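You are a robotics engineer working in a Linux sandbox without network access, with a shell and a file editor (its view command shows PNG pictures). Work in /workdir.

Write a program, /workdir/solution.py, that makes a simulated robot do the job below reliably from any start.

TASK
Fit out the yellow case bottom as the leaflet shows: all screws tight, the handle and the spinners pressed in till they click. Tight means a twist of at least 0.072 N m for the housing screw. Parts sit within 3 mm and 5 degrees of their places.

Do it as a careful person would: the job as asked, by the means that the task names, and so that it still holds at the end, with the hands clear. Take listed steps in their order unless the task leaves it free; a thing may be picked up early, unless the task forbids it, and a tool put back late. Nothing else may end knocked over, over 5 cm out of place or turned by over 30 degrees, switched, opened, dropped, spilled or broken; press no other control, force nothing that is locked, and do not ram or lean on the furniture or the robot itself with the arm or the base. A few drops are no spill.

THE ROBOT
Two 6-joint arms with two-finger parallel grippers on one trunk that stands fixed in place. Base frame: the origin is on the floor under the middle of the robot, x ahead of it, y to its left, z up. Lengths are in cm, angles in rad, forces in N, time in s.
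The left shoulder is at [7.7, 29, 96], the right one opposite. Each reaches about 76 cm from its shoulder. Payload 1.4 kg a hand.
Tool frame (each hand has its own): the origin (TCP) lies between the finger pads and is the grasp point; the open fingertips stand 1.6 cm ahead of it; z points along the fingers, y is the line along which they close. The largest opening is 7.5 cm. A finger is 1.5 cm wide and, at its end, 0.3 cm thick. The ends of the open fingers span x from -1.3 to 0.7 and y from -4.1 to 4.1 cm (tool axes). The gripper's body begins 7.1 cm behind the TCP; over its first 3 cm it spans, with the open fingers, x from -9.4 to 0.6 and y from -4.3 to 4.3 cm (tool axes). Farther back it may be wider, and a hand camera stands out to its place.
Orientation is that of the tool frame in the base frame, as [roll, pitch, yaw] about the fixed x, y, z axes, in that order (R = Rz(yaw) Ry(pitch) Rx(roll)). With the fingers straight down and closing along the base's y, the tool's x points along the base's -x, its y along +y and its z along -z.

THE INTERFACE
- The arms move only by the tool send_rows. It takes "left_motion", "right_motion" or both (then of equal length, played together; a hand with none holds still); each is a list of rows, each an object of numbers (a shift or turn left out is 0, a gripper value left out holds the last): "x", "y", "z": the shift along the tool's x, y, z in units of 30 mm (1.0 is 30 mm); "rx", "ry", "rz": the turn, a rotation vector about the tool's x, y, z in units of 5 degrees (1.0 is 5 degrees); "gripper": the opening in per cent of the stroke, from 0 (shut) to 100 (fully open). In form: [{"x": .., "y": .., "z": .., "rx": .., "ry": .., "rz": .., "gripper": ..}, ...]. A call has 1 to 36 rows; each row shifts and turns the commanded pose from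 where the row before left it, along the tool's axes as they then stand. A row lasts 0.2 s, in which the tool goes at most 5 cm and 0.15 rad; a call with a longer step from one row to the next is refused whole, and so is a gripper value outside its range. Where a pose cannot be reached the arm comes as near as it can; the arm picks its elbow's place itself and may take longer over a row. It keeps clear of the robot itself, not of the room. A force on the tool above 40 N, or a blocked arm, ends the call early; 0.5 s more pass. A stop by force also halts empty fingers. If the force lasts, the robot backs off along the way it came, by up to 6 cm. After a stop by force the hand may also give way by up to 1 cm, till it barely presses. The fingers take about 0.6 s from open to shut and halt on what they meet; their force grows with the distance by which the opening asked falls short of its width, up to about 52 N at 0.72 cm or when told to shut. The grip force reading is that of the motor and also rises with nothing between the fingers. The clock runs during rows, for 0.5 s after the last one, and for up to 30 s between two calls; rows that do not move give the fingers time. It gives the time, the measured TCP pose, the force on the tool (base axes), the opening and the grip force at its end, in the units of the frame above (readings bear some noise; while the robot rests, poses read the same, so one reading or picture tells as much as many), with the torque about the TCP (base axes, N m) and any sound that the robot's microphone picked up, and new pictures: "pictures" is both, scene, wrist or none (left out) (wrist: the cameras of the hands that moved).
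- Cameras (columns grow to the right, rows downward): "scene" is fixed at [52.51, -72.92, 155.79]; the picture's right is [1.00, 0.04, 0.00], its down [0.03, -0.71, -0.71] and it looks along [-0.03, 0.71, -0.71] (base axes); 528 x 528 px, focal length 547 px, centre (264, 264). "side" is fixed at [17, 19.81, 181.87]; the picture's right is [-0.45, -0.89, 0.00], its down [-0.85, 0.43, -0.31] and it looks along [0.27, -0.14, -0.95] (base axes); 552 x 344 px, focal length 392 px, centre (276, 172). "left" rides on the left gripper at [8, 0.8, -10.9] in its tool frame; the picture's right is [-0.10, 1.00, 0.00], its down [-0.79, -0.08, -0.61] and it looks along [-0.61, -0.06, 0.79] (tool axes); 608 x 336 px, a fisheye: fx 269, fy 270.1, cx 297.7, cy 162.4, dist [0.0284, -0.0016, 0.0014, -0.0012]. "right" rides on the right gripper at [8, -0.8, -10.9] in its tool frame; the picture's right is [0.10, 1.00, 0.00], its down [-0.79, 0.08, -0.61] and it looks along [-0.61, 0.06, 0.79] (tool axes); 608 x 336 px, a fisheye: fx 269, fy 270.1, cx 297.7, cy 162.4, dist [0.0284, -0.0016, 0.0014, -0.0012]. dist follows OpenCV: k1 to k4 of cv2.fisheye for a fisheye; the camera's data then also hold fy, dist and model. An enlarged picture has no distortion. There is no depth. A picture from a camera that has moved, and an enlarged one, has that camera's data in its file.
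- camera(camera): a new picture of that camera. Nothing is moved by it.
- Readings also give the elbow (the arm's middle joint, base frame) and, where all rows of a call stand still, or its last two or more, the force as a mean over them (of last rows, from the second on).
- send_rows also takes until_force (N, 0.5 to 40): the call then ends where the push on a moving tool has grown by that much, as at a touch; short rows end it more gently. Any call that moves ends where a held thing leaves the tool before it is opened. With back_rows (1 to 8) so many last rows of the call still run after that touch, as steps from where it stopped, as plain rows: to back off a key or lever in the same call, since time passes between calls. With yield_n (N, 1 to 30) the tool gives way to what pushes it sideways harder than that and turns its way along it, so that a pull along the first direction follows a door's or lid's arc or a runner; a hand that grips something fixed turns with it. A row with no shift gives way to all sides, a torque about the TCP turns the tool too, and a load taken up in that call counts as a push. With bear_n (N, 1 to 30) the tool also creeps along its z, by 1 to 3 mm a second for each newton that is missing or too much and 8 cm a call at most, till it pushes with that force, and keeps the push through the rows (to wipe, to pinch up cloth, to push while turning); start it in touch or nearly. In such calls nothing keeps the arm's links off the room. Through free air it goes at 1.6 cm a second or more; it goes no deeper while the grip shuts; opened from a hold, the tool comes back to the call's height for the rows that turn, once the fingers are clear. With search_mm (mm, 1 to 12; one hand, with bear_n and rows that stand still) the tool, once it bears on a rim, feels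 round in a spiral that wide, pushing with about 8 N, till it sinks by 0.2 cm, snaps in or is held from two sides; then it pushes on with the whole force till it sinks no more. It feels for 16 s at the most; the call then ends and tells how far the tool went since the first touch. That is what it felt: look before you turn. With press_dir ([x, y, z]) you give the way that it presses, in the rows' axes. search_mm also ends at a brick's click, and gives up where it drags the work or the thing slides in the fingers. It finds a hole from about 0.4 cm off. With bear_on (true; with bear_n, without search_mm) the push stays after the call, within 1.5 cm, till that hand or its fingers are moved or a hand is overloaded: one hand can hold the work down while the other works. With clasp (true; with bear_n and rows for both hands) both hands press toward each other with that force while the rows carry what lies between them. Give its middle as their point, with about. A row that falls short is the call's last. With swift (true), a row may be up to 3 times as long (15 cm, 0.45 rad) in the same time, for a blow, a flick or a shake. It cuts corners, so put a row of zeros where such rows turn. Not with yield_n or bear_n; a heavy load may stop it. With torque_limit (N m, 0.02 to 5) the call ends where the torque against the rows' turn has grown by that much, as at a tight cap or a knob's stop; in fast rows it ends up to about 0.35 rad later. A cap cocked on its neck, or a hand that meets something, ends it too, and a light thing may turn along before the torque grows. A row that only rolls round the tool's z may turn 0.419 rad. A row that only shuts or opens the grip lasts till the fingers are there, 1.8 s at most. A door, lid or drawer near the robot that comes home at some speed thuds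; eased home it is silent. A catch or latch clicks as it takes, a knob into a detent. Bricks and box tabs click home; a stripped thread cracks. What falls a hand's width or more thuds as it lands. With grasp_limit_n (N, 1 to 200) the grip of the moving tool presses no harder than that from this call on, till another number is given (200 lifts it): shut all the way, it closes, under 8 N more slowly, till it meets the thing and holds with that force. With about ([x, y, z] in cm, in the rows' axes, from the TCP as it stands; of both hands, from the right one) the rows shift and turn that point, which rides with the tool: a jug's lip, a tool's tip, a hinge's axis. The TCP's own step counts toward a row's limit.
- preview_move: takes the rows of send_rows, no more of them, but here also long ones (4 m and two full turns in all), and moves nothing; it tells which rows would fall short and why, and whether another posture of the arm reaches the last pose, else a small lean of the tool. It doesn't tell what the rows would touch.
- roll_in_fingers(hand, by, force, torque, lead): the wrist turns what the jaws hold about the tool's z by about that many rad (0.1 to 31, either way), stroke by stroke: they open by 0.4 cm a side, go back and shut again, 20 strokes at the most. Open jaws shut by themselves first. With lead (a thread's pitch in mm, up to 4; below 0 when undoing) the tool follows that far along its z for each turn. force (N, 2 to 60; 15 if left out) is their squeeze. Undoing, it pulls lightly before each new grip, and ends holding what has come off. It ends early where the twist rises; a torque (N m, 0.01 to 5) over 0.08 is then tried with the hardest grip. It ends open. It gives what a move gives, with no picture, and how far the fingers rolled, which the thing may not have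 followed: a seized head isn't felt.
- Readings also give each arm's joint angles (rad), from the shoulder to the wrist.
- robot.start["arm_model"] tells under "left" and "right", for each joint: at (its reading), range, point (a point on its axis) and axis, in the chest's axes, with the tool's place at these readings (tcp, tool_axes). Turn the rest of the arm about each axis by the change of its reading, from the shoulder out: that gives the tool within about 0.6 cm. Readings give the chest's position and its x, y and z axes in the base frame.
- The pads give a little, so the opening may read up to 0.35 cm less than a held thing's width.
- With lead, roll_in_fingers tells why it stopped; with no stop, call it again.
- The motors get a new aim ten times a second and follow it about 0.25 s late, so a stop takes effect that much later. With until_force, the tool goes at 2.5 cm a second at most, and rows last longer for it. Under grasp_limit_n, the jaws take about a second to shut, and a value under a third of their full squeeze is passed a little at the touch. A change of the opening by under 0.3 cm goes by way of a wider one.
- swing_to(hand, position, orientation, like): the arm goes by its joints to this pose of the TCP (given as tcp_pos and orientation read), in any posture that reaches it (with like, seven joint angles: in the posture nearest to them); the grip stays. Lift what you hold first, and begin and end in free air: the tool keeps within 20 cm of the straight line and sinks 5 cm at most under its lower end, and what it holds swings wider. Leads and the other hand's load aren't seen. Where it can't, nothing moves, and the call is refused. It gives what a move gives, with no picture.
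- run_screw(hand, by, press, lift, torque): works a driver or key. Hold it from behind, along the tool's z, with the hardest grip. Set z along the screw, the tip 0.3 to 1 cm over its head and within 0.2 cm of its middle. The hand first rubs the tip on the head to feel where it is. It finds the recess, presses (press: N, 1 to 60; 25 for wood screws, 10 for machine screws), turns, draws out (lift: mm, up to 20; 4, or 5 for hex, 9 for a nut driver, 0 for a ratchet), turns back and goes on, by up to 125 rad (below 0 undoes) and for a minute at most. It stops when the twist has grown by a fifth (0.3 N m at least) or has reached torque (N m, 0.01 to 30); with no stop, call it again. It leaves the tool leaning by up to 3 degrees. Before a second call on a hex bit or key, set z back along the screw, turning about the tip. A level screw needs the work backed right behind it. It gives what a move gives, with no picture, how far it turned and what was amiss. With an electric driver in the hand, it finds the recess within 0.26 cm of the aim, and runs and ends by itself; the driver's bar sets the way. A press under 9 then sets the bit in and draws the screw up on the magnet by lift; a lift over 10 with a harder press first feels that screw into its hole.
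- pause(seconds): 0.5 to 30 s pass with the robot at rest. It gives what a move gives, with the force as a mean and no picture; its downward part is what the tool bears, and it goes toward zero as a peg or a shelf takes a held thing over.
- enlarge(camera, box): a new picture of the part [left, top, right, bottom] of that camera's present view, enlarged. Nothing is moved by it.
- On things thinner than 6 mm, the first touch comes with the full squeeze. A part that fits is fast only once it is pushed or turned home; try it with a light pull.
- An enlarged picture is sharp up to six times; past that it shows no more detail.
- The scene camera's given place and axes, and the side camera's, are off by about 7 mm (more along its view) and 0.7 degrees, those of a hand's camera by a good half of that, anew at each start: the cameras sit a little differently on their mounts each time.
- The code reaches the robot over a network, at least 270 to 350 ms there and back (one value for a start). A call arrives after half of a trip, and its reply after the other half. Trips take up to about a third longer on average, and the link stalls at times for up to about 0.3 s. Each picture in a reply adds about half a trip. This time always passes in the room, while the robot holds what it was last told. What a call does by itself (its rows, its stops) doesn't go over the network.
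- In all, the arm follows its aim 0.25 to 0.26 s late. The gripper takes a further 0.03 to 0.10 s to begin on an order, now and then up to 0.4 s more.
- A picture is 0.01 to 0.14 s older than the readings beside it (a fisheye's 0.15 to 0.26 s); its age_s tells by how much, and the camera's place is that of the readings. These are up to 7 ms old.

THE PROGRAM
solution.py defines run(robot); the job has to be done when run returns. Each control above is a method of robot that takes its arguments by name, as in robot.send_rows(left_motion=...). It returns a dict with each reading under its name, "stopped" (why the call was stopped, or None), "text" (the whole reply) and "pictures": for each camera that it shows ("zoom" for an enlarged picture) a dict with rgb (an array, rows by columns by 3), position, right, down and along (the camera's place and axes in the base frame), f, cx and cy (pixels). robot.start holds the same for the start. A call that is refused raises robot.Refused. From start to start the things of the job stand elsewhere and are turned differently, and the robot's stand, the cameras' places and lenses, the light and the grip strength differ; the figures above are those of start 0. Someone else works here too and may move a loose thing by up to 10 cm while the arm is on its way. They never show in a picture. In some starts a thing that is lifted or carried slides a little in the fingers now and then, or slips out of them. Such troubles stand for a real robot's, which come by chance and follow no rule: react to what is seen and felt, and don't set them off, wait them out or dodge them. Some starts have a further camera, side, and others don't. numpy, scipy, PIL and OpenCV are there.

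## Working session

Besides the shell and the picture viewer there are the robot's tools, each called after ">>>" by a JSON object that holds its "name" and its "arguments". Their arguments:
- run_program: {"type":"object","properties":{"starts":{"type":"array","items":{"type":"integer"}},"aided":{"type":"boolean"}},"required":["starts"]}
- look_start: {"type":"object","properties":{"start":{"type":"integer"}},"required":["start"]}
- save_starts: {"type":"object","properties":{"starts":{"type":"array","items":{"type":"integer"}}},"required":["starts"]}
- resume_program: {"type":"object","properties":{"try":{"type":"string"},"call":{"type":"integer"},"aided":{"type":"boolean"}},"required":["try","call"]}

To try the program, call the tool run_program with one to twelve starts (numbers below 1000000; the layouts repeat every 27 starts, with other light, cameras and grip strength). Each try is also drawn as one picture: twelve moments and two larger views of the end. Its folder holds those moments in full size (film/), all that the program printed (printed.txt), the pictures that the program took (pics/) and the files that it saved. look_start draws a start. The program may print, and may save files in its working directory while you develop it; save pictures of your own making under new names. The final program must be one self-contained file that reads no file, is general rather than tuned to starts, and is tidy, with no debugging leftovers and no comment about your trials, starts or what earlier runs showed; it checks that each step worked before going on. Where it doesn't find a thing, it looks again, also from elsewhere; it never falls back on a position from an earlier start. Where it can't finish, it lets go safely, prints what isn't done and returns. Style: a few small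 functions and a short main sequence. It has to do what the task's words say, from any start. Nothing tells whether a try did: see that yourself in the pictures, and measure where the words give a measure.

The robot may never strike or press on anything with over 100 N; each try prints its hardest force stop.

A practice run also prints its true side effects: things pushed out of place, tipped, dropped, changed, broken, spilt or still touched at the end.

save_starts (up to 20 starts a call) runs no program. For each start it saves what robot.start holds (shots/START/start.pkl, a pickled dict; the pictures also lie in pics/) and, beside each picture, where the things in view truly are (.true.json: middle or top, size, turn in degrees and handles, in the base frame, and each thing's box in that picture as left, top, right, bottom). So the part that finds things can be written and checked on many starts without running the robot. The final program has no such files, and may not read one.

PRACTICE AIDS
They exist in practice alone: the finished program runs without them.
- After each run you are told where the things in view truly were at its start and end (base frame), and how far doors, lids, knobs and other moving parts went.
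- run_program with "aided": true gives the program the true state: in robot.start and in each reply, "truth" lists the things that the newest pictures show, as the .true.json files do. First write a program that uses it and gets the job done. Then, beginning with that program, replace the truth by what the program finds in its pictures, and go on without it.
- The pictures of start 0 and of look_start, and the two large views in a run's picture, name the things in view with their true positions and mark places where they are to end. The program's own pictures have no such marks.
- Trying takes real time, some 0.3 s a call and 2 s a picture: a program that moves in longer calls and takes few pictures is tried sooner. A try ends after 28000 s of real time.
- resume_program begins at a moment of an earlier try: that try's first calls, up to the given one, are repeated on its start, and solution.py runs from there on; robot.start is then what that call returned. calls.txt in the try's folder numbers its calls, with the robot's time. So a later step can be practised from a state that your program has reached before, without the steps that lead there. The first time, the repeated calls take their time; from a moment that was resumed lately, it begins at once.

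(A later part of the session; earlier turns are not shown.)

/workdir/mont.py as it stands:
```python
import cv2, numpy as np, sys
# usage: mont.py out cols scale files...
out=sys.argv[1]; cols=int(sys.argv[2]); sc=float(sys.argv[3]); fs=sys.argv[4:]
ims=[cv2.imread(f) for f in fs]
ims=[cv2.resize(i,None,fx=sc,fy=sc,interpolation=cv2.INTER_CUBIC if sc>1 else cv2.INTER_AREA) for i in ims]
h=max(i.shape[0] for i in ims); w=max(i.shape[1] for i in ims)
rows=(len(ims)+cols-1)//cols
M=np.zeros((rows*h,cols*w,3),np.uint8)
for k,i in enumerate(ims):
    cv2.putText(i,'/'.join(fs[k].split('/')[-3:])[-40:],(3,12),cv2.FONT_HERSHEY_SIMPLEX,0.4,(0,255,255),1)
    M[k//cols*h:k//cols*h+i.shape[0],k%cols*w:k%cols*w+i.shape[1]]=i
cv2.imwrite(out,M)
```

```bash
cd /workdir; cat src/h_screw.py src/i_find.py src/j_job.py
```

```text
# ---------------------------------------------------------------- turning a screw home

PINCH, PINCH_OPENING = Hold((0, 0, 0.3), 0.2, 0, 0.9), 1.4
TURN = 2 * np.pi
HARD_TURNS = 2.5  # with the hard pinch, from a head that is nearly down till well after the pads slip on it


def longest_stroke(bench, screw):
    """The arm, the tool pose at heading 0 and the headings that give the longest stroke round a screw."""
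    headings, hole, strokes = np.arange(150, -151, -5) * DEG, apply(screw.base.T, (HOLE_X, 0, FLANGE)), []
    poses = np.array([flat(*hole, heading) @ PINCH.tool(tilt) for tilt in PINCH.tilts for heading in headings])
    narrow = bench.clearance(placed(raised(poses, 0.3), hand_points(PINCH_OPENING)[0]), [screw]) < 0.2
    for arm in bench.arms:
        costs = np.where(narrow, np.inf, strain(bench, arm, poses, 0.5, PINCH_OPENING, [screw])).reshape(len(PINCH.tilts), -1)
        for tilt, row in zip(PINCH.tilts, costs):
            for first, end in np.flatnonzero(np.diff(np.r_[0, row < np.inf, 0])).reshape(-1, 2):
                if end - first > 2:
                    strokes.append((np.log(min(end - first, 25)) - row[first:end].mean(), arm, PINCH.tool(tilt), headings[first:end][:25]))
    if not strokes:
        raise Trouble("a screw is out of reach")
    return max(strokes, key=itemgetter(0))[1:]


def turn_screw(arm, axis, angle, force, hard):
    """Pinch the head and turn it clockwise, pushing with a force; tells whether the pads stayed on it."""
    start, steps = arm.pose, 1 + int(angle / (0.08 if hard else 0.12))
    axis = axis - start[:3, 1] * ((axis - start[:3, 3]) @ start[:3, 1])
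    poses = np.array([flat(*axis, -a) @ flat(*-axis) @ start for a in np.linspace(0, angle, steps + 1)])
    try:
        arm.play([arm.aim, *arm.leading(poses, force, axis)], 0, grasp_limit_n=38 if hard else 20)
    except Trouble:
        return False
    log('    turn t%.0f' % CLOCK[0], gap(poses[-1], arm.pose) * DD, 'F', arm.force, 'w', arm.width, 'q2 %.2f' % arm.q[2], arm.reply[arm.side + '_grip_force'])  #L
    return 0.6 < arm.width < 1.1


def tighten(bench, screw):
    """Run a screw down by strokes of the fingers, and go on with a hard pinch till they slip on it and it sinks no more."""
    housing, (arm, tool, headings) = screw.base, longest_stroke(bench, screw)
    home, bias, on_head, misses = housing.T, np.zeros(3), False, 0
    rise, seen, turned, hard = screw.local[2, 3] - FLANGE, [], 0.0, 0.0
    log('tighten', arm.side, 'tilt', np.arccos(-tool[2, 2]) / DEG, headings[[0, -1]] / DEG)  #L

    def hole():
        return apply(housing.T, (HOLE_X, 0, FLANGE))

    def at(heading, height):
        return flat(*hole() + (height + max(0, rise - 0.4)) * UP, heading) @ tool

    def look():
        arm.anchor(arm.aim)
        sight(bench, arm, screw, hole(), on_head)
        screw.local = flat(HOLE_X, 0, (inv(housing.T) @ screw.T)[2, 3])
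        screw.fitted |= turned > TURN and screw.local[2, 3] < FLANGE + 0.3
        log('  screw gap %.2f' % (screw.local[2, 3] - FLANGE), 'turned %.2f hard %.2f' % (turned / TURN, hard / TURN), 'hole in tool', apply(inv(arm.pose), hole()), 'creep', (gap(home, housing.T) * DD)[[0, 1, 2, 5]])  #L
        return screw.local[2, 3] - FLANGE
    while turned < 16 * TURN and misses < 5:
        if not on_head:
            bench.travel(arm, at(headings[0], 2.5), PINCH_OPENING)
        if not on_head or turned - seen[-1][0] > (2 if hard else 3):
            rise = look()
            seen.append((turned, rise))
        stuck = turned > 1.3 * TURN and np.interp(seen[-1][0] - 1.3 * TURN, *zip(*seen)) - rise < 0.03
        if stuck and hard > HARD_TURNS * TURN or hard and rise < 0.07 and gap(home, housing.T)[5] < -8 * DEG:
            return arm.lift(2.5)
        if not on_head:
            peck(arm, at(headings[0], 0), 0.1, 0.2)
        firm = hard > 0 or rise < 0.07 or stuck
        angle = min(headings[0] - headings[-1], 1.05 if firm else np.inf)
        homing = np.clip(1.5 * gap(housing.T, home)[:3], -1.5, 1.5) * (1, 1, 0)
        on_head = turn_screw(arm, hole(), angle, homing - (8 if firm else 5) * UP, firm)
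        misses = 0 if on_head else misses + 1
        if on_head:
            turned, hard = turned + angle, (hard + angle) * (firm and rise < 0.2)
            poses = [at(heading, 0.3) for heading in np.linspace(headings[0] - angle, headings[0], 2 + int(angle / 0.12))]
            poses = flat(*bias) @ np.array(poses + [at(headings[0], 0), at(headings[0], -0.2)])
            arm.play([arm.aim, *arm.leading(np.array([arm.pose, *poses]))], PINCH_OPENING)
            miss = gap(arm.pose, at(headings[0], 0))[:3]
            bias, on_head = np.clip(bias + 0.4 * miss * (1, 1, 0), -0.4, 0.4), np.linalg.norm(miss) < 0.45
            log('    back t%.0f' % CLOCK[0], 'miss', miss, 'bias', bias, 'F', arm.force, 'q2 %.2f' % arm.q[2])  #L
        if not on_head:
            arm.set_fingers(PINCH_OPENING)
            arm.lift(1.5)
    raise Trouble("a screw doesn't get tight") if screw.fitted else Astray(screw)


# ---------------------------------------------------------------- finding a thing that has been moved or has fallen

def look_for(bench, arm, part, middle, radius):
    """A view round a point, with a map of where it shows other tones than the things without the part would give."""
    view = bench.look(arm, middle, radius)
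    for thing in bench.things:
        view.others = view.gripper
        if thing.base is None and not thing.lost and view.share_shown(thing.shape, thing.T) > 0.15:
            T, match, _ = bench.measure(view, thing, thing.T, loose(0.5, 1.5, 0.3, 0.4), 0.6)
            if match > 0.45:
                bench.put(thing, T)
    view.others = view.gripper + [(thing.shape, thing.T) for thing in bench.things if thing is not part]
    pixels = np.dstack(np.meshgrid(*(np.arange(1.0, size, 3) for size in view.size)))
    _, tones, _, which = view.cast(view.others, pixels.reshape(-1, 2))
    due = ((LOOKS[tones] > 0.25) | np.isin(which, range(len(view.gripper)))[:, None]).reshape(len(pixels), -1, 4).astype(np.float32)
    due = cv2.resize(cv2.dilate(due, np.ones((3, 3))), view.size.tolist())
    view.odd = np.where(due.min(axis=2) > 0.99, 0.0, 1 - np.sum(view.tones * due, axis=2)).astype(np.float32)
    return view


def odd_patches(view, middle, size, count):
    """Pixels at the middles of the clearest odd patches of about that size (cm)."""
    width = 0.35 * size * view.focal[0] / np.linalg.norm(middle - view.eye)
    (yy, xy), (_, xx) = (np.gradient(slope) for slope in np.gradient(cv2.GaussianBlur(view.odd.astype(float), (0, 0), width)))
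    pixels, found = np.dstack(np.indices(view.odd.shape)[::-1]), []
    score = (-(xx + yy) / 2 - np.hypot((xx - yy) / 2, xy)) * width ** 2
    score /= 1 + np.sum((pixels - view.project(middle)) ** 2, axis=2) / (0.6 * len(pixels)) ** 2
    while len(found) < count and score.max() > 0.02:
        found.append(pixels.reshape(-1, 2)[score.argmax()].astype(float))
        score[np.linalg.norm(pixels - found[-1], axis=2) < 2.3 * width] = 0
    return found


def overlap(view, shape, T, reach=0):
    """How well the silhouette of a shape fills an odd patch, and the pose, shifted across the view, where it does so best."""
    solids = [view.project(apply(T, points)) for points, _ in shape.solids]
    low, high = np.vstack(solids).min(axis=0), np.vstack(solids).max(axis=0)
    middle, scale, inside = (low + high) / 2, 32 / np.max(high - low), np.zeros((48, 48), np.float32)
    for pixels in solids:
        cv2.fillConvexPoly(inside, cv2.convexHull((((pixels - middle) * scale + 24) * 16).astype(np.int32)), 1, shift=4)
    ring = cv2.dilate(inside, np.ones((13, 13))) - inside
    patch = cv2.warpAffine(view.odd, np.c_[scale * np.eye(2), 24 + reach - scale * middle], (48 + 2 * reach,) * 2)
    scores = cv2.matchTemplate(patch, inside, cv2.TM_CCORR) / (inside.sum() + cv2.matchTemplate(patch, ring, cv2.TM_CCORR))
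    best = np.array(np.unravel_index(scores.argmax(), scores.shape))[::-1] - reach
    rays = view.rays(np.array([middle, middle + best / scale]))
    ends = rays / rays[:, 2:] * (T[2, 3] - view.eye[2])
    return scores.max(), flat(*ends[1] - ends[0]) @ T


def guesses(bench, view, part, middle, size):
    """Poses in which a part could lie at the odd patches of a view."""
    found = []
    for pixel in odd_patches(view, middle, size, 4):
        line = view.eye + view.rays(pixel[None]) * np.arange(10, 70, 0.05)[:, None]
        room = bench.clearance(line[:, None], [part])
        for T, height in rests(part):
            if room.min() < height < room[0]:
                tried = [overlap(view, part.shape, flat(*line[np.argmax(room < height)]) @ turn @ T, 14) for turn in yaws_for(part.name, T, 15)]
                found += [guess for k, guess in enumerate(tried) if guess[0] >= max(tried[k - 1][0], tried[(k + 1) % len(tried)][0])]
    return [T for _, T in sorted(found, key=itemgetter(0), reverse=True)[:16]]


def search(bench, arm, part, middle, turn, seats):
    """The likeliest pose of a fallen part round a point, judged in a wide view and in a closer one, and its score."""
    def judge(view, T, spread):
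        T, match, _ = best_fit([view], part.shape, T, spread, 0.5, 1)
        return match + max(overlap(view, part.shape, T)[0], match - 0.1), T
    size, view, likely = np.cbrt(np.prod(part.shape.high - part.shape.low)), look_for(bench, arm, part, middle, 11), []
    poses = guesses(bench, view, part, middle, size) + [seat.T for seat in seats if np.linalg.norm((seat.T[:3, 3] - middle)[:2]) < 8]
    spread = loose(0.1 + 0.1 * size, 10, 0.1 + 0.07 * size, 3 + 2 * size)
    judged = [judge(view, T, spread) for T in poses]
    if judged and part.name == "spinner":
        judged += [judge(view, T, spread) for T in swung(max(judged, key=itemgetter(0))[1])]
    for score, T in sorted(judged, key=itemgetter(0), reverse=True):
        if score > 0.7 and all(np.linalg.norm((T - other)[:3, 3]) > 0.4 or T[:3, 2] @ other[:3, 2] < 0.95 for _, other in likely):
            likely.append((score, T))
    if not likely:
        return 0.0, part.T
    middle = apply(likely[0][1], (part.shape.low + part.shape.high) / 2)
    bench.travel(arm, bench.viewpoint(arm, middle, 18 + size, turn))
    view = look_for(bench, arm, part, middle, 8)
    judged = [(score, judge(view, T, loose(0.3, 5, 0.3, 4))) for score, T in likely[:5]]
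    for score, (more, T) in judged: log('   candidate %.2f %.2f' % (score, more), T[:3, 3], 'lean %.0f' % (np.arccos(T[2, 2]) / DEG))  #L
    return max(((score + more, T) for score, (more, T) in judged), key=itemgetter(0))


def note_found(bench, part, T, seats):
    """Note a part at T: in one of the seats, or else astray on whatever bears it."""
    part.T, part.base, part.spot, part.taken, part.stray, part.lost = T, None, None, True, True, False
    for seat in seats:
        off = inv(seat.T) @ T
        if np.linalg.norm(off[:2, 3]) < 0.3 and -0.8 < off[2, 3] < 0.4 and off[2, 2] > np.cos(7 * DEG):
            part.base, part.spot, part.stray, part.local = seat.base, seat, False, seat.local @ flat(z=min(0, off[2, 3]), yaw=yaw_of(off))
            return
    points = apply(T, part.shape.points)
    room = bench.clearance(points, [part])
    if abs(room) < 0.35 or np.isclose(room, points[:, 2].min() - bench.table):
        part.T = raised(T, -room)


def find_again(bench, thing, goal):
    """Look round, from place to place, for a thing that has been moved or has fallen."""
    last, best, is_part = thing.T[:3, 3], (1.7, None), thing.name in HOLDS
    arm = min(bench.arms, key=lambda arm: np.linalg.norm(last - arm.chain.points[0]) - 100 * bool(arm.held))
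    seats = [goal] * (thing.name in ROUND) + [spot for spot in stands(bench, thing, True) if spot.depth] if is_part else []
    log('FIND', thing.name, last); truth_of(bench, thing, True)  #L
    for x, y, turn in ((0, 0, 0), (0, 0, -0.7), (0, 0, 0.7), (-7, 7, 0), (7, 7, 0), (-7, -7, 0), (7, -7, 0), (-14, 0, 0), (0, 16, 0), (0, -16, 0)):
        middle = np.r_[last[:2] + (x, y), bench.table + 2]
        bench.travel(arm, bench.viewpoint(arm, middle, 27 if is_part else 34, turn), None if arm.held else WIDE)
        snap(bench, arm, middle, 11, f'lost{bench.robot.n}')  #L
        if thing.name in STOCK or not is_part:
            without, hints = [thing] + bench.riders(thing), [bench.upright(thing)]
            for T in pick_out(bench, bench.look(arm), bench.whole(thing), middle, 1, 0.72 if is_part else 0.58, without, hints):
                about = not is_part and T[:3, 0] @ thing.T[:3, 0] < 0
                bench.put(thing, flat(*T[:2, 3], bench.table, yaw_of(T) + np.pi * about))
                thing.base, thing.spot, thing.stray, thing.lost = None, None, False, False
                log('FOUND upright', thing.T[:3, 3], yaw_of(thing.T) / DEG)  #L
                return
        if is_part:
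            best = max(best, search(bench, arm, thing, middle, -turn or 0.6, seats), key=itemgetter(0))
            if best[0] > 2.3:
                break
    if best[1] is None:
        raise Trouble(f"the {thing.name} is not to be found")
    note_found(bench, thing, best[1], seats)
    log('FOUND %.2f' % best[0], thing.T[:3, 3], 'lean %.0f' % (np.arccos(thing.T[2, 2]) / DEG), 'in', thing.base and thing.base.name); checkpoint(bench, f'found{bench.robot.n}')  #L


# ---------------------------------------------------------------- the job

PUSH, HOOK = Hold((0, 0, 0.4), 0, 0, 0.8), Hold((0, 0, 0), 0, 0, 0)


def push_home(bench, bush):
    """Push a bush the last bit into its housing with the fingertips, and see that it sits."""
    bush.local = flat(BORE_X, 0, BLOCK)
    costs, likes = reaches(bench, "bush", [PUSH], bush.base.T @ bush.local, 2, [bush])
    best = np.argmin(costs + [arm.parked for arm, _, _ in ways(bench, [PUSH])])
    (arm, _, tilt), bush.T, bush.local = ways(bench, [PUSH])[best], likes[best], inv(bush.base.T) @ likes[best]
    bench.travel(arm, raised(bush.T @ PUSH.tool(tilt), 2), PUSH.opening)
    sight(bench, arm, bush, bush.T[:3, 3])
    T = bush.base.T @ bush.local @ PUSH.tool(tilt)
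    peck(arm, T, 0.2, 0.4)
    press(arm, T, bush.T[:3, 3], 7)
    arm.lift(2)
    sight(bench, arm, bush, bush.T[:3, 3], again=True)
    log('  PUSHED bush, seen over seat %.2f' % ((inv(bush.base.T) @ bush.T)[2, 3] - BLOCK))  #L
    if (inv(bush.base.T) @ bush.T)[2, 3] > BLOCK + 0.2:
        raise Trouble("a bush doesn't go home")


def draw_nearer(bench, arm, housing):
    """Hook the shut fingertips into the bore of a housing that lies far out, and drag it toward the arm."""
    def hook():
        poses = np.array([flat(*apply(housing.T, (BORE_X, 0, BLOCK)), heading) @ HOOK.tool(tilt) for tilt in HOOK.tilts])
        short = arm.chain.inverse(poses, elbow=STRETCHED + 0.1)[1]
        room = bench.clearance(placed(raised(poses, -0.6), hand_points(0.1)[1]), [housing])
        return poses[np.argmin(short + 3 * np.maximum(0, 0.4 - room) + 0.01 * np.arange(len(poses)))]
    outward = (housing.T[:3, 3] - arm.chain.points[0]) * (1, 1, 0)
    heading, way = np.arctan2(outward[1], outward[0]), 61 * unit(outward) - outward
    bench.travel(arm, raised(hook(), 3), 0.1)
    sight(bench, arm, housing, housing.T[:3, 3])
    arm.glide(raised(hook(), 1.5))
    sight(bench, arm, housing, housing.T[:3, 3], again=True)
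    peck(arm, hook(), 0.2, 0.9)
    log('draw nearer', housing.T[:3, 3], np.arccos(-hook()[2, 2]) / DEG, gap(hook(), arm.pose) * DD, 'q2', arm.q[2])  #L
    snap(bench, arm, housing.T[:3, 3], 7, f'hook{bench.robot.n}')  #L
    housing.lost = True
    arm.play(arm.leading(np.array([flat(*way * share) @ arm.pose for share in np.linspace(0, 1, 17)]), -2 * UP))
    arm.lift(3)
    bench.put(housing, flat(*way) @ housing.T)


def hop(bench, name, goal):
    """Take a part one grasp nearer to the goal."""
    parts = [part for part in bench.named(name) if not part.fitted]
    parts = [part for part in parts if part.taken][:1] or parts
    distance, part, arm = min(((np.linalg.norm(part.T[:2, 3] - arm.chain.points[0][:2]), part, arm) for part in parts for arm in bench.arms),
                              key=itemgetter(0))
    if name == "housing" and distance > 65 - 2 * (bench.setbacks > 1):
        return draw_nearer(bench, arm, part)
    part, arm, hold, tilt, spot, turn = plan(bench, parts, goal)
    checkpoint(bench, f'{name}{bench.robot.n}')  #L
    pick(bench, arm, part, hold, tilt)
    place(bench, arm, spot, turn, spot is goal)


def set_right(bench, goal):
    """After a setback: find what is lost, and put down what is still held."""
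    for arm in bench.arms:
        if arm.held:
            arm.read(bench.robot.pause(seconds=1))
            if arm.fumbled:
                let_go(bench, arm)
            else:
                arm.anchor(arm.chain.within(arm.q))
                arm.lift(2)
    for thing in bench.things:
        if thing.lost:
            find_again(bench, thing, goal)
    for arm in bench.arms:
        if arm.held:
            sight_held(bench, arm, doubt=0.25)
            way = way_on(bench, arm, goal)
            log('way on', way and (way[0].T[:3, 3], way[0] is goal))  #L
            if way is None:
                let_go(bench, arm)
                raise Trouble("there is no place for what the hand holds")
            place(bench, arm, *way, way[0] is goal)


def install(bench, name, goal, finish=None):
    """Bring a part to its goal and make it fast there, setting right whatever goes wrong on the way."""
    bench.setbacks = 0
    for _ in range(24):
        try:
            set_right(bench, goal)
            for part in bench.named(name):
                if part.spot is goal or name == "spinner" and part.fitted and part.base is goal.base:
                    if finish:
                        checkpoint(bench, f'finish{bench.robot.n}')  #L
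                        finish(bench, part)
                    part.fitted = True
                    return part
            hop(bench, name, goal)
        except (Trouble, bench.robot.Refused) as trouble:
            print(f"Setback with a {name}: {trouble}")
            log('TROUBLE', trouble); checkpoint(bench, f'trouble{bench.robot.n}')  #L
            bench.setbacks += 1
            if bench.setbacks > 12:
                break
    raise Trouble(f"a {name} could not be fitted")


def get_bearings(bench):
    """Find the case, learn how far the arms' readings are off, and find the parts."""
    for attempt in range(3):
        try:
            bench.things = []
            calibrate(bench, find_case(bench))
            survey(bench)
            return bench.things[0]
        except Trouble as trouble:
            log('TROUBLE', trouble)  #L
            if attempt == 2:
                raise
            print(f"Looking again: {trouble}")
            stand_clear(bench)


def stand_clear(bench):
    """Leave both hands empty and away from the work."""
    for arm in bench.arms * 2:
        try:
            if arm.held:
                let_go(bench, arm)
            bench.park(arm)
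        except Trouble as trouble:
            print(f"While taking the {arm.side} hand away: {trouble}")


def fit_out(bench):
    """The leaflet's steps, in its order."""
    case = get_bearings(bench)
    housings = [install(bench, "housing", Spot(case, POCKETS[k], 0.4)) for k in (2, 3, 0, 1)]
    for housing in housings:
        install(bench, "screw", Spot(housing, flat(HOLE_X, 0, 1.14), FLANGE), tighten)
    install(bench, "handle", Spot(case, flat(z=DECK), 0.9))
    bushes = [install(bench, "bush", Spot(housing, flat(BORE_X, 0, BLOCK + 0.3), 0.9), push_home) for housing in housings]
    for bush in bushes:
        install(bench, "spinner", Spot(bush, flat(z=0.4), 1.8))


def run(robot):
    bench = Bench(robot)
    try:
        fit_out(bench)
        print("Done: housings, screws, handle, bushes and spinners are fitted.")
    except (Trouble, robot.Refused) as trouble:
        missing = {name: (1 if name == "handle" else 4) - sum(part.fitted for part in bench.named(name)) for name in HOLDS}
        print(f"Not done: {trouble}. Still to fit: {missing}")
    stand_clear(bench)
```

```bash
cd /workdir; cat xh.py e22.py e23.py mk.sh ev.sh off.py t49.py
```

```text
import pickle, time, os
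np.set_printoptions(precision=2, suppress=True, linewidth=220)
def log(*a):
    with open('log.txt','a') as f: print(*a,file=f)
NFIT=[0]; CLOCK=[0]
_best_fit=best_fit
def best_fit(views,shape,prior,spread,enough=0.8,tries=6):
    t=time.time(); r=_best_fit(views,shape,prior,spread,enough,tries); NFIT[0]+=1
    name=[k for k,v in globals().items() if v is shape]; d=gap(prior,r[0]); d[3:]/=DEG
    log('   fit%03d'%NFIT[0],name[0] if name else 'x','t=%.0f m=%.2f'%(CLOCK[0],r[1]),'d',d,'sd',np.sqrt(np.diag(r[2]))[:3],'%.1fs'%(time.time()-t))
    cv2.imwrite('fit%03d.jpg'%NFIT[0],draw(views[0],[(shape,r[0])],1 if views[0].dist is None else 1.5,True))
    v=views[0]; nm=lambda sh:[k for k,x in SHAPES.items() if x is sh][0] if any(x is sh for x in SHAPES.values()) else (sh.solids,sh.spacing)
    if shape is not None: pickle.dump(dict(pic={**v.raw,'rgb':cv2.imencode('.jpg',v.raw['rgb'],[1,97])[1]},cam=v.camera,others=[(nm(a),T) for a,T in v.others],shape=nm(shape),prior=prior,spread=spread,res=r,enough=enough),open('fit%03d.pkl'%NFIT[0],'wb'))
    return r
_vinit=View.__init__
def vinit(self,picture,*a):
    _vinit(self,picture,*a); self.raw=picture
View.__init__=vinit
_read=Arm.read
def read(self,reply):
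    _read(self,reply); CLOCK[0]=reply.get('t',0)
    if reply.get('stopped'): log('   STOPPED',reply['t'],reply['stopped'])
    extra=[l for l in reply['text'].split('\n') if not l.startswith(('left','right','chest','t:'))] if reply.get('t',0)>0 else []
    if any(extra) and not reply.get('stopped'): log('   TEXT',reply['t'],extra)
Arm.read=read
_picture=Arm.picture
def picture(self,*a):
    P=self.pose; p,c=_picture(self,*a); d=np.linalg.norm(gap(P,self.pose)[:3])
    if d>0.1: log('   MOVED since reading %.2f'%d,p.get('age_s'))
    return p,c
Arm.picture=picture
class Counted:
    def __init__(s,robot,n=0): s.r,s.n=robot,n; s.start=robot.start; s.Refused=robot.Refused
    def __getattr__(s,name):
        def call(*a,**k):
            s.n+=1; return getattr(s.r,name)(*a,**k)
        return call
SHAPES={k:v for k,v in globals().items() if isinstance(v,Shape)}; SHAPES.update(F0=FINGERS[0],F1=FINGERS[1])
HOLDLIST=[h for d in (HOLDS,ANY_HOLDS) for l in d.values() for h in l]
def checkpoint(bench,tag,**extra):
    th=bench.things; ix=lambda t:None if t is None else th.index(t)
    sp=lambda p:p and (ix(p.base),p.local,p.depth)
    d=dict(table=bench.table,setbacks=bench.setbacks,things=[(t.name,[k for k,v in SHAPES.items() if v is t.shape][0],t.T,ix(t.base),{k:(sp(v) if k=='spot' else v) for k,v in t.__dict__.items() if k not in('name','shape','T','base')}) for t in th],
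           arms=[({k:(v and HOLDLIST.index(v)+1 if k=='hold' else v) for k,v in a.__dict__.items() if k not in('robot','held','reply','chain','fisheye')},ix(a.held)) for a in bench.arms],n=bench.robot.n,extra=extra,nfit=NFIT[0],
           start={k:(v if k!='pictures' else {c:{**p,'rgb':cv2.imencode('.jpg',p['rgb'],[1,80])[1] if c=='scene' else None,'shape':p['rgb'].shape} for c,p in v.items()}) for k,v in START[0].items() if k not in('text','truth')})
    pickle.dump(d,open(f'ck_{tag}.pkl','wb')); log('CHECKPOINT',tag,'call',bench.robot.n,'t',CLOCK[0])
START=[None]
def restore(d,r):
    r.start=d['start']
    for p in r.start['pictures'].values(): p['rgb']=np.zeros(p['shape'],np.uint8) if p['rgb'] is None or p['rgb'].ndim==3 else cv2.imdecode(p['rgb'],1)
    r.start['text']=''; b=Bench(r); b.table=d['table']; b.setbacks=d.get('setbacks',0)
    for name,sh,T,base,rest in d['things']: b.add(name,SHAPES[sh],T).__dict__.update(rest)
    at=lambda i:None if i is None else b.things[i]
    for t,row in zip(b.things,d['things']): t.base=at(row[3]); t.spot=t.spot and Spot(at(t.spot[0]),*t.spot[1:])
    for a,(dd,h) in zip(b.arms,d['arms']): a.__dict__.update(dd); a.held=at(h); a.hold=a.hold and HOLDLIST[a.hold-1]
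    return b
def begin(robot):
    if 'CK' not in globals():
        START[0]=robot.start; return Bench(Counted(robot))
    import base64,zlib; d=pickle.loads(zlib.decompress(base64.b64decode(CK))); r=Counted(robot,d['n']); START[0]=d['start']; NFIT[0]=d['nfit']
    return restore(d,r)
def tell_truth(bench,names):
    r=bench.robot.camera(camera='scene')
    for o in r.get('truth',[]):
        if any(n in o['name'] for n in names): log('   TRUTH',o['name'],o['centre'],o['yaw'],o['tilt'],o['foot_top_z'])
def snap(bench,arm,pt,r,name):
    p,c=arm.picture(pt,r); cv2.imwrite(name+'.jpg',(255*(p['rgb'][::-1,::-1,::-1]/255.)**0.65).astype(np.uint8)); pickle.dump((p,c,arm.pose,arm.width),open(name+'.pkl','wb'))
DD=np.array([1,1,1,57.3,57.3,57.3])
def truth_of(bench,part,wide=False):
    r=bench.robot.camera(camera='scene')
    for o in r.get('truth',[]):
        d=np.linalg.norm(np.array(o['centre'][:2])-part.T[:2,3])
        if 'case' in o['name'] or (o['name'].endswith(part.name) and (wide or d<5)): log('   TRUTH',o['name'],o['centre'],o['yaw'],o['tilt'],o['foot_top_z'])
import traceback
_install=install; _bearings=get_bearings
def get_bearings(bench):
    if bench.things: return bench.things[0]
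    case=_bearings(bench); checkpoint(bench,'survey'); return case
def install(bench,name,goal,finish=None):
    for part in bench.named(name):
        if part.spot and part.spot.base is goal.base and np.allclose(part.spot.local,goal.local):
            part.spot=goal
            if part.fitted and (not finish or getattr(part,'done',0)): return part
    log('INSTALL',name,'t',CLOCK[0])
    part=_install(bench,name,goal,finish); part.done=1; part.spot=goal
    log('INSTALLED',name,'t',CLOCK[0],'setbacks',bench.setbacks); truth_of(bench,part)
    return part
_run=run; _Bench=Bench
def run(robot):
    global Bench
    bench=begin(robot); Bench=lambda robot:bench
    try: _run(bench.robot); log('END',CLOCK[0])
    except Exception:
        log('CRASH',traceback.format_exc()); print(traceback.format_exc()[-600:]); checkpoint(bench,'crash')
exec(E22)
RNG=[None]; PLAN={}
_play=Arm.play
def play(self,aims,opening=None,pace=1.0,**o):
    name=self.held and self.held.name
    if name and pace==0.6 and PLAN.get(name):
        f=PLAN[name].pop(0)
        if f is not None:
            path=np.array([self.aim,*aims]); s=np.r_[0,np.cumsum(np.linalg.norm(np.diff(path,axis=0),axis=1)+1e-9)]
            cut=[a for a,d in zip(path[1:],s[1:]) if d<f*s[-1]]+[np.array([np.interp(f*s[-1],s,path[:,k]) for k in range(6)])]
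            _play(self,cut+cut[-1:],None,pace); part=self.held; self.held=None; log('FORCED DROP',name,f,part.T[:3,3])
            _play(self,[self.aim]*5,self.width+1.5); _play(self,self.aims(np.array([raised(self.pose,1+5*(name in('spinner','housing','handle')))]*3))); _play(self,[self.aim]*5,0); self.held=part
            raise Trouble('forced drop')
    return _play(self,aims,opening,pace,**o)
Arm.play=play
def fit_out(bench):
    case=get_bearings(bench); rng=np.random.default_rng(int(case.T[0,3]*1000)%100000)
    k=int(rng.integers(4)); names=list(rng.choice(['housing','screw','screw','screw','bush','spinner','spinner','handle'],3,replace=False))
    for n in names: PLAN[n]=[rng.choice([0,rng.random()**2,rng.random()**2,1.0])]
    log('PLAN',k,PLAN)
    def attempt(*a):
        try: return install(bench,*a)
        except Trouble as e:
            log('GAVE UP',a[0],e)
            if a[0] in('housing','bush') or any(arm.held for arm in bench.arms): raise
            for t in list(bench.things):
                if t.name==a[0] and t.taken and not t.fitted: bench.things.remove(t)
    h=attempt('housing',Spot(case,POCKETS[k],.4))
    if 'screw' in names: attempt('screw',Spot(h,flat(HOLE_X,0,1.14),FLANGE))
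    if 'handle' in names: attempt('handle',Spot(case,flat(z=DECK),.9))
    b=attempt('bush',Spot(h,flat(BORE_X,0,BLOCK+.3),.9),push_home)
    attempt('spinner',Spot(b,flat(z=.4),1.8))
#!/bin/bash
# ./mk.sh eN.py [checkpoint.pkl]
cd /workdir; cat src/*.py xdraw.py xh.py > solution.py
if grep -q 'exec(E22)' $1; then cat e22.py >> solution.py; fi
grep -v 'exec(E22)' $1 >> solution.py
if [ -n "$2" ]; then python3 -c "
import base64,zlib,pickle,sys
b=open('$2','rb').read(); print('resume at call',pickle.loads(b)['n'],file=sys.stderr); print('CK=%r'%base64.b64encode(zlib.compress(b)))" >> solution.py; fi
python3 -m py_compile solution.py
#!/bin/bash
# ./ev.sh run start [width]
grep -E "^(PLAN|INSTALLED|TROUBLE|CRASH|END|plan|FORCED|FOUND|FIND|GAVE|way|draw|tighten|  SEATED|  PUSHED|   SHORT|   STOPPED)" runs/$1_start$2/log.txt | uniq | sed 's/np.str_//g;s/np.float64//g' | cut -c1-${3:-190}
# offline replay helpers
exec(open('/workdir/dev.py').read())
def log(*a): print(*a)
SHAPES={k:v for k,v in globals().items() if isinstance(v,Shape)}
SHAPES.update(F0=FINGERS[0],F1=FINGERS[1])
def shape_of(x): return SHAPES[x] if isinstance(x,str) else Shape(*x)
def load_fit(path):
    d=pickle.load(open(path,'rb')); p=d['pic']; p['rgb']=cv2.imdecode(p['rgb'],1); d['view']=View(p,d['cam'],[(shape_of(a),T) for a,T in d['others']]); d['name']=d['shape'] if isinstance(d['shape'],str) else 'x'; d['shape']=shape_of(d['shape']); return d
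class R0: pass
HOLDLIST=[h for d in (HOLDS,ANY_HOLDS) for l in d.values() for h in l]
_x=open('/workdir/xh.py').read(); exec(_x[_x.index('def restore'):_x.index('def begin')])
def load_ck(path):
    d=pickle.load(open(path,'rb')); b=restore(d,R0()); b.extra=d.get('extra'); return b
DD=np.array([1,1,1,57.3,57.3,57.3])
# gather find samples of run 036: bench at trouble, wide view(s), close view, truth
__name__='x'; exec(open('/workdir/off.py').read())
import re,glob
S=[]
for dd in sorted(glob.glob('runs/036_*')):
    L=open(dd+'/log.txt').read().split('\n'); ck=None
    for i,l in enumerate(L):
        if l.startswith('CHECKPOINT trouble'): ck=l.split()[1]
        if l.startswith('FIND') and l.split()[1] in('screw','bush','spinner','housing'):
            name=l.split()[1]; last=np.array(re.findall(r'-?\d+\.?\d*',l),float); j=i+1; tr=[]
            while L[j].startswith('   TRUTH'):
                if name in L[j].split('[')[0].split()[-1]: tr.append(np.array(re.findall(r'-?\d+\.?\d*',L[j]),float))
                j+=1
            views=[]; t0=None
            while j<len(L) and not L[j].startswith(('FOUND','TROUBLE')):
                m=re.match(r'   fit(\d+) (\w+) t=(\d+)',L[j])
                if m and m[2]==name.upper() and m[3]!=t0: t0=m[3]; views.append(f'{dd}/fit{m[1]}.pkl')
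                j+=1
            if views: S.append(dict(tag=dd[-2:]+name[:2]+ck[7:],ck=f'{dd}/ck_{ck}.pkl',name=name,last=last,truth=tr,views=views,result=L[j])); print(S[-1]['tag'],len(views),L[j][:70],[list(t[:5]) for t in tr if name=='housing' and t[2]>76 or t[4]>4 or name=='screw' and t[2]>75.3 or name=='bush' and t[2]>75.3])
pickle.dump(S,open('finds036.pkl','wb'))
```

```bash
cd /workdir; cp -r src src_v5; cat dev.py xdraw.py; grep -n -B14 -A3 "TROUBLE the case" runs/036_start36/log.txt | cut -c1-200 | head -60
```

```text
import pickle,json,glob,sys,time
exec(''.join(open(f).read() for f in sorted(glob.glob('/workdir/src/*.py'))))
np.set_printoptions(precision=3,suppress=True,linewidth=200)
def loadpic(path):
    p=json.load(open(path[:-4]+'.json')); p['rgb']=cv2.imread(path)[...,::-1].copy(); return p
def campose(p):
    T=np.eye(4); T[:3,:3]=Rotation.from_matrix(np.array([p['right'],p['down'],p['along']]).T).as_matrix(); T[:3,3]=p['position']; return T
exec(open('/workdir/xdraw.py').read())
def truth(s):
    th={}
    for f in glob.glob(f'/workdir/shots/{s}/pics/*.true.json'):
        for o in json.load(open(f))['things']: th[(o['name'],tuple(o['centre']))]=o
    return list(th.values())


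def draw(view,items,scale=2,flip=False,crop=None):
    im=cv2.resize(np.clip(view.rgb*1.3,0,255).astype(np.uint8)[...,::-1],None,fx=scale,fy=scale,interpolation=cv2.INTER_CUBIC).copy()
    for (shape,T),col in zip(items,[(0,0,255),(0,255,0),(255,0,255),(255,255,0)]*15):
        try: o=Outline(view,shape,T,5000)
        except Exception: continue
        for u in view.project(apply(T,o.points)):
            c=np.round((u+0.5)*scale-0.5).astype(int); im[c[1]:c[1]+2,c[0]:c[0]+2]=col
    if crop: im=im[int(crop[1]*scale):int(crop[3]*scale),int(crop[0]*scale):int(crop[2]*scale)]
    return im[::-1,::-1].copy() if flip else im
def tile(ims,cols,out):
    h=max(i.shape[0] for i in ims); w=max(i.shape[1] for i in ims)
    M=np.zeros(((len(ims)+cols-1)//cols*h,cols*w,3),np.uint8)
    for k,i in enumerate(ims): M[k//cols*h:k//cols*h+i.shape[0],k%cols*w:k%cols*w+i.shape[1]]=i
    cv2.imwrite(out,M)
467-    lower: left 0.10 -> 0.10 F [ 0.3 -0.5 -0.4]
468-    lower: left 0.10 -> -0.11 F [-1.1  0.6 -1.1]
469-   entered? [-0.05  0.05  0.99 -0.32  1.41 -0.04] depth 1.5
470-   entered? [-0.05  0.05  0.99 -0.32  1.41 -0.04] depth 1.5
471-    lower: left 0.59 -> 0.36 F [-1.3  0.3 -1.1]
472-    lower: left 0.36 -> 0.10 F [-0.3  0.3 -0.5]
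473-    lower: left 0.10 -> 0.09 F [-0.6  0.6  0.1]
474-  STAGED spinner over seat 0.49 clicks 0
475-    lift [ 0.41  0.08  0.56  0.12 -1.14  0.01] F [ 1.7 -0.3  0. ] w 6.48
476-   TRUTH case bottom [54.6, -9.5, 76.6] -95.0 0 [74.0, 79.2]
477-   TRUTH twin spinner [60.5, -24.3, 83.7] -48.0 0 [79.7, 87.6]
478-plan spinner [ 60.8  -21.86  81.54] -> [ 60.8  -21.86  81.24] bush goal right Hold tilt 39 tool z [ 0.45 -0.45 -0.77] [ 0.61  0.16 -0.77] incline 0.00 cost 3.05
479-CHECKPOINT spinner253 call 253 t 633.0
480-   fit248 CASE t=639 m=0.00 d [0. 0. 0. 0. 0. 0.] sd [0.5 0.5 0.3] 0.1s
481:TROUBLE the case isn't where it was
482-CHECKPOINT trouble255 call 255 t 639.1
483-FIND case [55.26 -8.27 73.79]
484-   TRUTH case bottom [54.6, -9.5, 76.6] -95.0 0 [74.0, 79.2]
485-FOUND upright [55.11 -8.04 73.77] -92.85645076195769
486-plan spinner [ 60.74 -21.61  81.46] -> [ 60.74 -21.61  81.16] bush goal right Hold tilt 42 tool z [ 0.47 -0.47 -0.74] [ 0.65  0.17 -0.74] incline 0.00 cost 3.12
487-CHECKPOINT spinner259 call 259 t 644.1
488-   fit249 CASE t=660 m=0.00 d [0. 0. 0. 0. 0. 0.] sd [0.5 0.5 0.3] 0.1s
489:TROUBLE the case isn't where it was
490-CHECKPOINT trouble261 call 261 t 660.1
491-FIND case [55.11 -8.04 73.77]
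492-   TRUTH case bottom [54.6, -9.5, 76.6] -95.0 0 [74.0, 79.2]
493-   MOVED since reading 0.11 0.163
494-FOUND upright [55.14 -8.02 73.77] -92.91676342621096
495-plan spinner [ 60.76 -21.6   81.46] -> [ 60.76 -21.6   81.16] bush goal right Hold tilt 48 tool z [ 0.52 -0.52 -0.67] [ 0.72  0.19 -0.67] incline 0.00 cost 3.31
496-CHECKPOINT spinner265 call 265 t 664.9
497-   fit250 CASE t=682 m=0.00 d [0. 0. 0. 0. 0. 0.] sd [0.5 0.5 0.3] 0.1s
498:TROUBLE the case isn't where it was
499-CHECKPOINT trouble267 call 267 t 682.0
500-FIND case [55.14 -8.02 73.77]
501-   TRUTH case bottom [54.6, -9.5, 76.6] -95.0 0 [74.0, 79.2]
502-FOUND upright [55.15 -8.02 73.77] -92.86151661950227
503-plan spinner [ 60.79 -21.6   81.46] -> [ 60.79 -21.6   81.16] bush goal right Hold tilt 42 tool z [ 0.47 -0.47 -0.74] [ 0.65  0.17 -0.74] incline 0.00 cost 3.56
504-CHECKPOINT spinner271 call 271 t 686.9
505-   fit251 CASE t=702 m=0.00 d [0. 0. 0. 0. 0. 0.] sd [0.5 0.5 0.3] 0.2s
506:TROUBLE the case isn't where it was
507-CHECKPOINT trouble273 call 273 t 701.8
508-FIND case [55.15 -8.02 73.77]
509-   TRUTH case bottom [54.6, -9.5, 76.6] -95.0 0 [74.0, 79.2]
510-FOUND upright [55.14 -8.03 73.77] -92.90456752482187
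511-plan spinner [ 60.76 -21.61  81.46] -> [ 60.76 -21.61  81.16] bush goal right Hold tilt 36 tool z [ 0.42 -0.41 -0.81] [ 0.57  0.15 -0.81] incline 0.00 cost 3.11
512-CHECKPOINT spinner277 call 277 t 706.5
513-   fit252 CASE t=720 m=0.00 d [0. 0. 0. 0. 0. 0.] sd [0.5 0.5 0.3] 0.1s
514:TROUBLE the case isn't where it was
515-CHECKPOINT trouble279 call 279 t 720.4
516-FIND case [55.14 -8.03 73.77]
517-   TRUTH case bottom [54.6, -9.5, 76.6] -95.0 0 [74.0, 79.2]
518-FOUND upright [55.13 -8.04 73.77] -92.82626487000873
519-plan spinner [ 60.77 -21.61  81.46] -> [ 60.77 -21.61  81.16] bush goal right Hold tilt 42 tool z [ 0.47 -0.47 -0.74] [ 0.65  0.17 -0.74] incline 0.00 cost 4.11
520-CHECKPOINT spinner283 call 283 t 725.0
521-   fit253 CASE t=740 m=0.00 d [0. 0. 0. 0. 0. 0.] sd [0.5 0.5 0.3] 0.1s
522:TROUBLE the case isn't where it was
523-CHECKPOINT trouble285 call 285 t 740.1
524-FIND case [55.13 -8.04 73.77]
525-   TRUTH case bottom [54.6, -9.5, 76.6] -95.0 0 [74.0, 79.2]
526-FOUND upright [55.14 -8.04 73.77] -92.86571051669702
```

```bash
cd /workdir; python3 t49.py 2>&1 | cut -c1-260
```

```text
27ho63 2 FOUND 3.55 [48.35 16.15 79.28] lean 1 in None [[np.float64(48.1), np.float64(16.1), np.float64(80.3), np.float64(89.0), np.float64(0.0)]]
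27sc127 4 FOUND 2.35 [56.01 -8.44 78.45] lean 79 in None [[np.float64(55.7), np.float64(-8.8), np.float64(78.3), np.float64(10.0), np.float64(78.0)]]
27sp254 10 FOUND 3.12 [ 41.51 -31.42  75.95] lean 85 in None [[np.float64(43.1), np.float64(-32.9), np.float64(76.6), np.float64(18.0), np.float64(85.0)]]
28sc100 14 TROUBLE the right arm fell short [[np.float64(38.0), np.float64(-31.0), np.float64(75.9), np.float64(-165.0), np.float64(39.0)]]
28sc141 14 TROUBLE the right arm fell short [[np.float64(38.0), np.float64(-31.0), np.float64(75.9), np.float64(-165.0), np.float64(39.0)]]
28sc179 4 FOUND 2.52 [ 36.24 -31.65  77.16] lean 13 in None [[np.float64(38.0), np.float64(-31.0), np.float64(75.9), np.float64(-165.0), np.float64(39.0)]]
28sp408 2 FOUND 2.65 [ 59.25 -40.29  77.56] lean 102 in None [[np.float64(58.0), np.float64(-39.4), np.float64(77.0), np.float64(-175.0), np.float64(102.0)]]
28sp444 2 FOUND 2.42 [ 51.36 -21.8   75.51] lean 74 in None [[np.float64(50.6), np.float64(-19.4), np.float64(76.6), np.float64(57.0), np.float64(64.0)]]
29sc151 2 FOUND 2.44 [ 42.29 -11.27  74.19] lean 79 in None [[np.float64(41.8), np.float64(-10.2), np.float64(74.3), np.float64(-39.0), np.float64(78.0)]]
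29sp284 19 TROUBLE the spinner is not to be found [[np.float64(69.1), np.float64(-10.5), np.float64(77.2), np.float64(163.0), np.float64(61.0)]]
29sp336 19 TROUBLE the spinner is not to be found [[np.float64(69.0), np.float64(-10.5), np.float64(77.2), np.float64(159.0), np.float64(65.0)]]
29sp385 19 TROUBLE the spinner is not to be found [[np.float64(68.9), np.float64(-10.5), np.float64(77.1), np.float64(157.0), np.float64(66.0)]]
29sp434 19 TROUBLE the spinner is not to be found [[np.float64(68.8), np.float64(-10.5), np.float64(77.1), np.float64(154.0), np.float64(68.0)]]
29sp483 19 FOUND 1.72 [70.01 -7.42 82.15] lean 81 in None [[np.float64(68.8), np.float64(-10.5), np.float64(77.1), np.float64(154.0), np.float64(68.0)]]
30sc127 4 FOUND 2.48 [50.27 -9.   79.54] lean 79 in None [[np.float64(49.9), np.float64(-8.4), np.float64(80.1), np.float64(-73.0), np.float64(0.0)]]
30bu158 2 FOUND 3.29 [ 49.77 -11.73  81.72] lean 30 in None [[np.float64(50.4), np.float64(-11.5), np.float64(81.3), np.float64(-80.0), np.float64(32.0)]]
31sc148 2 FOUND 2.61 [ 41.36 -20.36  74.57] lean 80 in None [[np.float64(39.9), np.float64(-21.5), np.float64(74.3), np.float64(-158.0), np.float64(78.0)]]
31sp240 2 FOUND 3.06 [ 56.58 -32.15  76.65] lean 4 in spinner rack []
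32sc100 2 FOUND 3.24 [61.46 10.2  80.65] lean 3 in None [[np.float64(62.1), np.float64(10.1), np.float64(80.1), np.float64(-31.0), np.float64(0.0)]]
34sc99 20 FOUND 2.23 [42.44 -4.59 74.69] lean 78 in None [[np.float64(39.4), np.float64(-24.8), np.float64(75.5), np.float64(-48.0), np.float64(78.0)]]
35ho62 2 FOUND 3.48 [52.78 11.05 79.33] lean 5 in None [[np.float64(51.6), np.float64(12.5), np.float64(80.2), np.float64(81.0), np.float64(6.0)]]
35sp178 2 FOUND 2.62 [ 51.61 -30.37  77.8 ] lean 50 in None [[np.float64(53.2), np.float64(-30.8), np.float64(78.0), np.float64(-57.0), np.float64(50.0)]]
36sc122 10 FOUND 2.67 [ 60.81 -18.33  79.43] lean 2 in housing [[np.float64(54.0), np.float64(-23.7), np.float64(78.8), np.float64(-99.0), np.float64(180.0)]]
36sp213 2 FOUND 2.75 [ 58.7  -35.64  76.32] lean 22 in None [[np.float64(57.0), np.float64(-36.5), np.float64(79.0), np.float64(-90.0), np.float64(8.0)]]
37sc121 8 FOUND 2.57 [ 37.15 -22.97  74.97] lean 85 in None [[np.float64(37.4), np.float64(-22.9), np.float64(75.5), np.float64(-112.0), np.float64(78.0)]]
37bu231 2 FOUND 3.38 [50.76 -8.69 80.07] lean 0 in None [[np.float64(51.3), np.float64(-8.6), np.float64(79.6), np.float64(-62.0), np.float64(0.0)]]
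39sc105 2 FOUND 2.53 [ 41.41 -21.01  75.22] lean 4 in screw rack []
41sc127 2 FOUND 2.31 [ 37.28 -17.58  75.6 ] lean 81 in None [[np.float64(37.3), np.float64(-17.1), np.float64(75.5), np.float64(-157.0), np.float64(78.0)]]
41bu194 2 FOUND 2.90 [ 44.33 -16.36  75.52] lean 66 in None [[np.float64(44.8), np.float64(-15.8), np.float64(75.0), np.float64(178.0), np.float64(66.0)]]
```

```bash
cd /workdir; grep -n "CASE t" runs/036_start37/log.txt | grep "m=0.[0-4]" | head -3; python3 mont.py pics/m.png 4 0.8 runs/036_start36/fit24[4-9].jpg runs/036_start36/fit25[0-1].jpg; for s in runs/036_*; do echo $s $(grep "CASE t" $s/log.txt | sed 's/.*m=\([0-9.]*\).*/\1/' | sort -n | head -6 | tr '\n' ' '); done
```

```text
475:   fit204 CASE t=734 m=0.00 d [0. 0. 0. 0. 0. 0.] sd [0.5 0.5 0.3] 0.1s
runs/036_start27 0.53 0.56 0.67 0.71 0.71 0.72
runs/036_start28 0.62 0.62 0.62 0.63 0.64 0.65
runs/036_start29 0.59 0.60 0.65 0.67 0.67 0.67
runs/036_start30 0.56 0.59 0.61 0.62 0.62 0.64
runs/036_start31 0.67 0.68 0.68 0.69 0.71 0.71
runs/036_start32 0.61 0.68 0.69 0.69 0.69 0.70
runs/036_start34 0.64 0.65 0.67 0.67 0.69 0.70
runs/036_start35 0.65 0.67 0.67 0.69 0.69 0.71
runs/036_start36 0.00 0.00 0.00 0.00 0.00 0.00
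runs/036_start37 0.00 0.65 0.67 0.74 0.75 0.75
runs/036_start39 0.60 0.65 0.68 0.68 0.68 0.70
runs/036_start41 0.62 0.62 0.64 0.65 0.65 0.66
```

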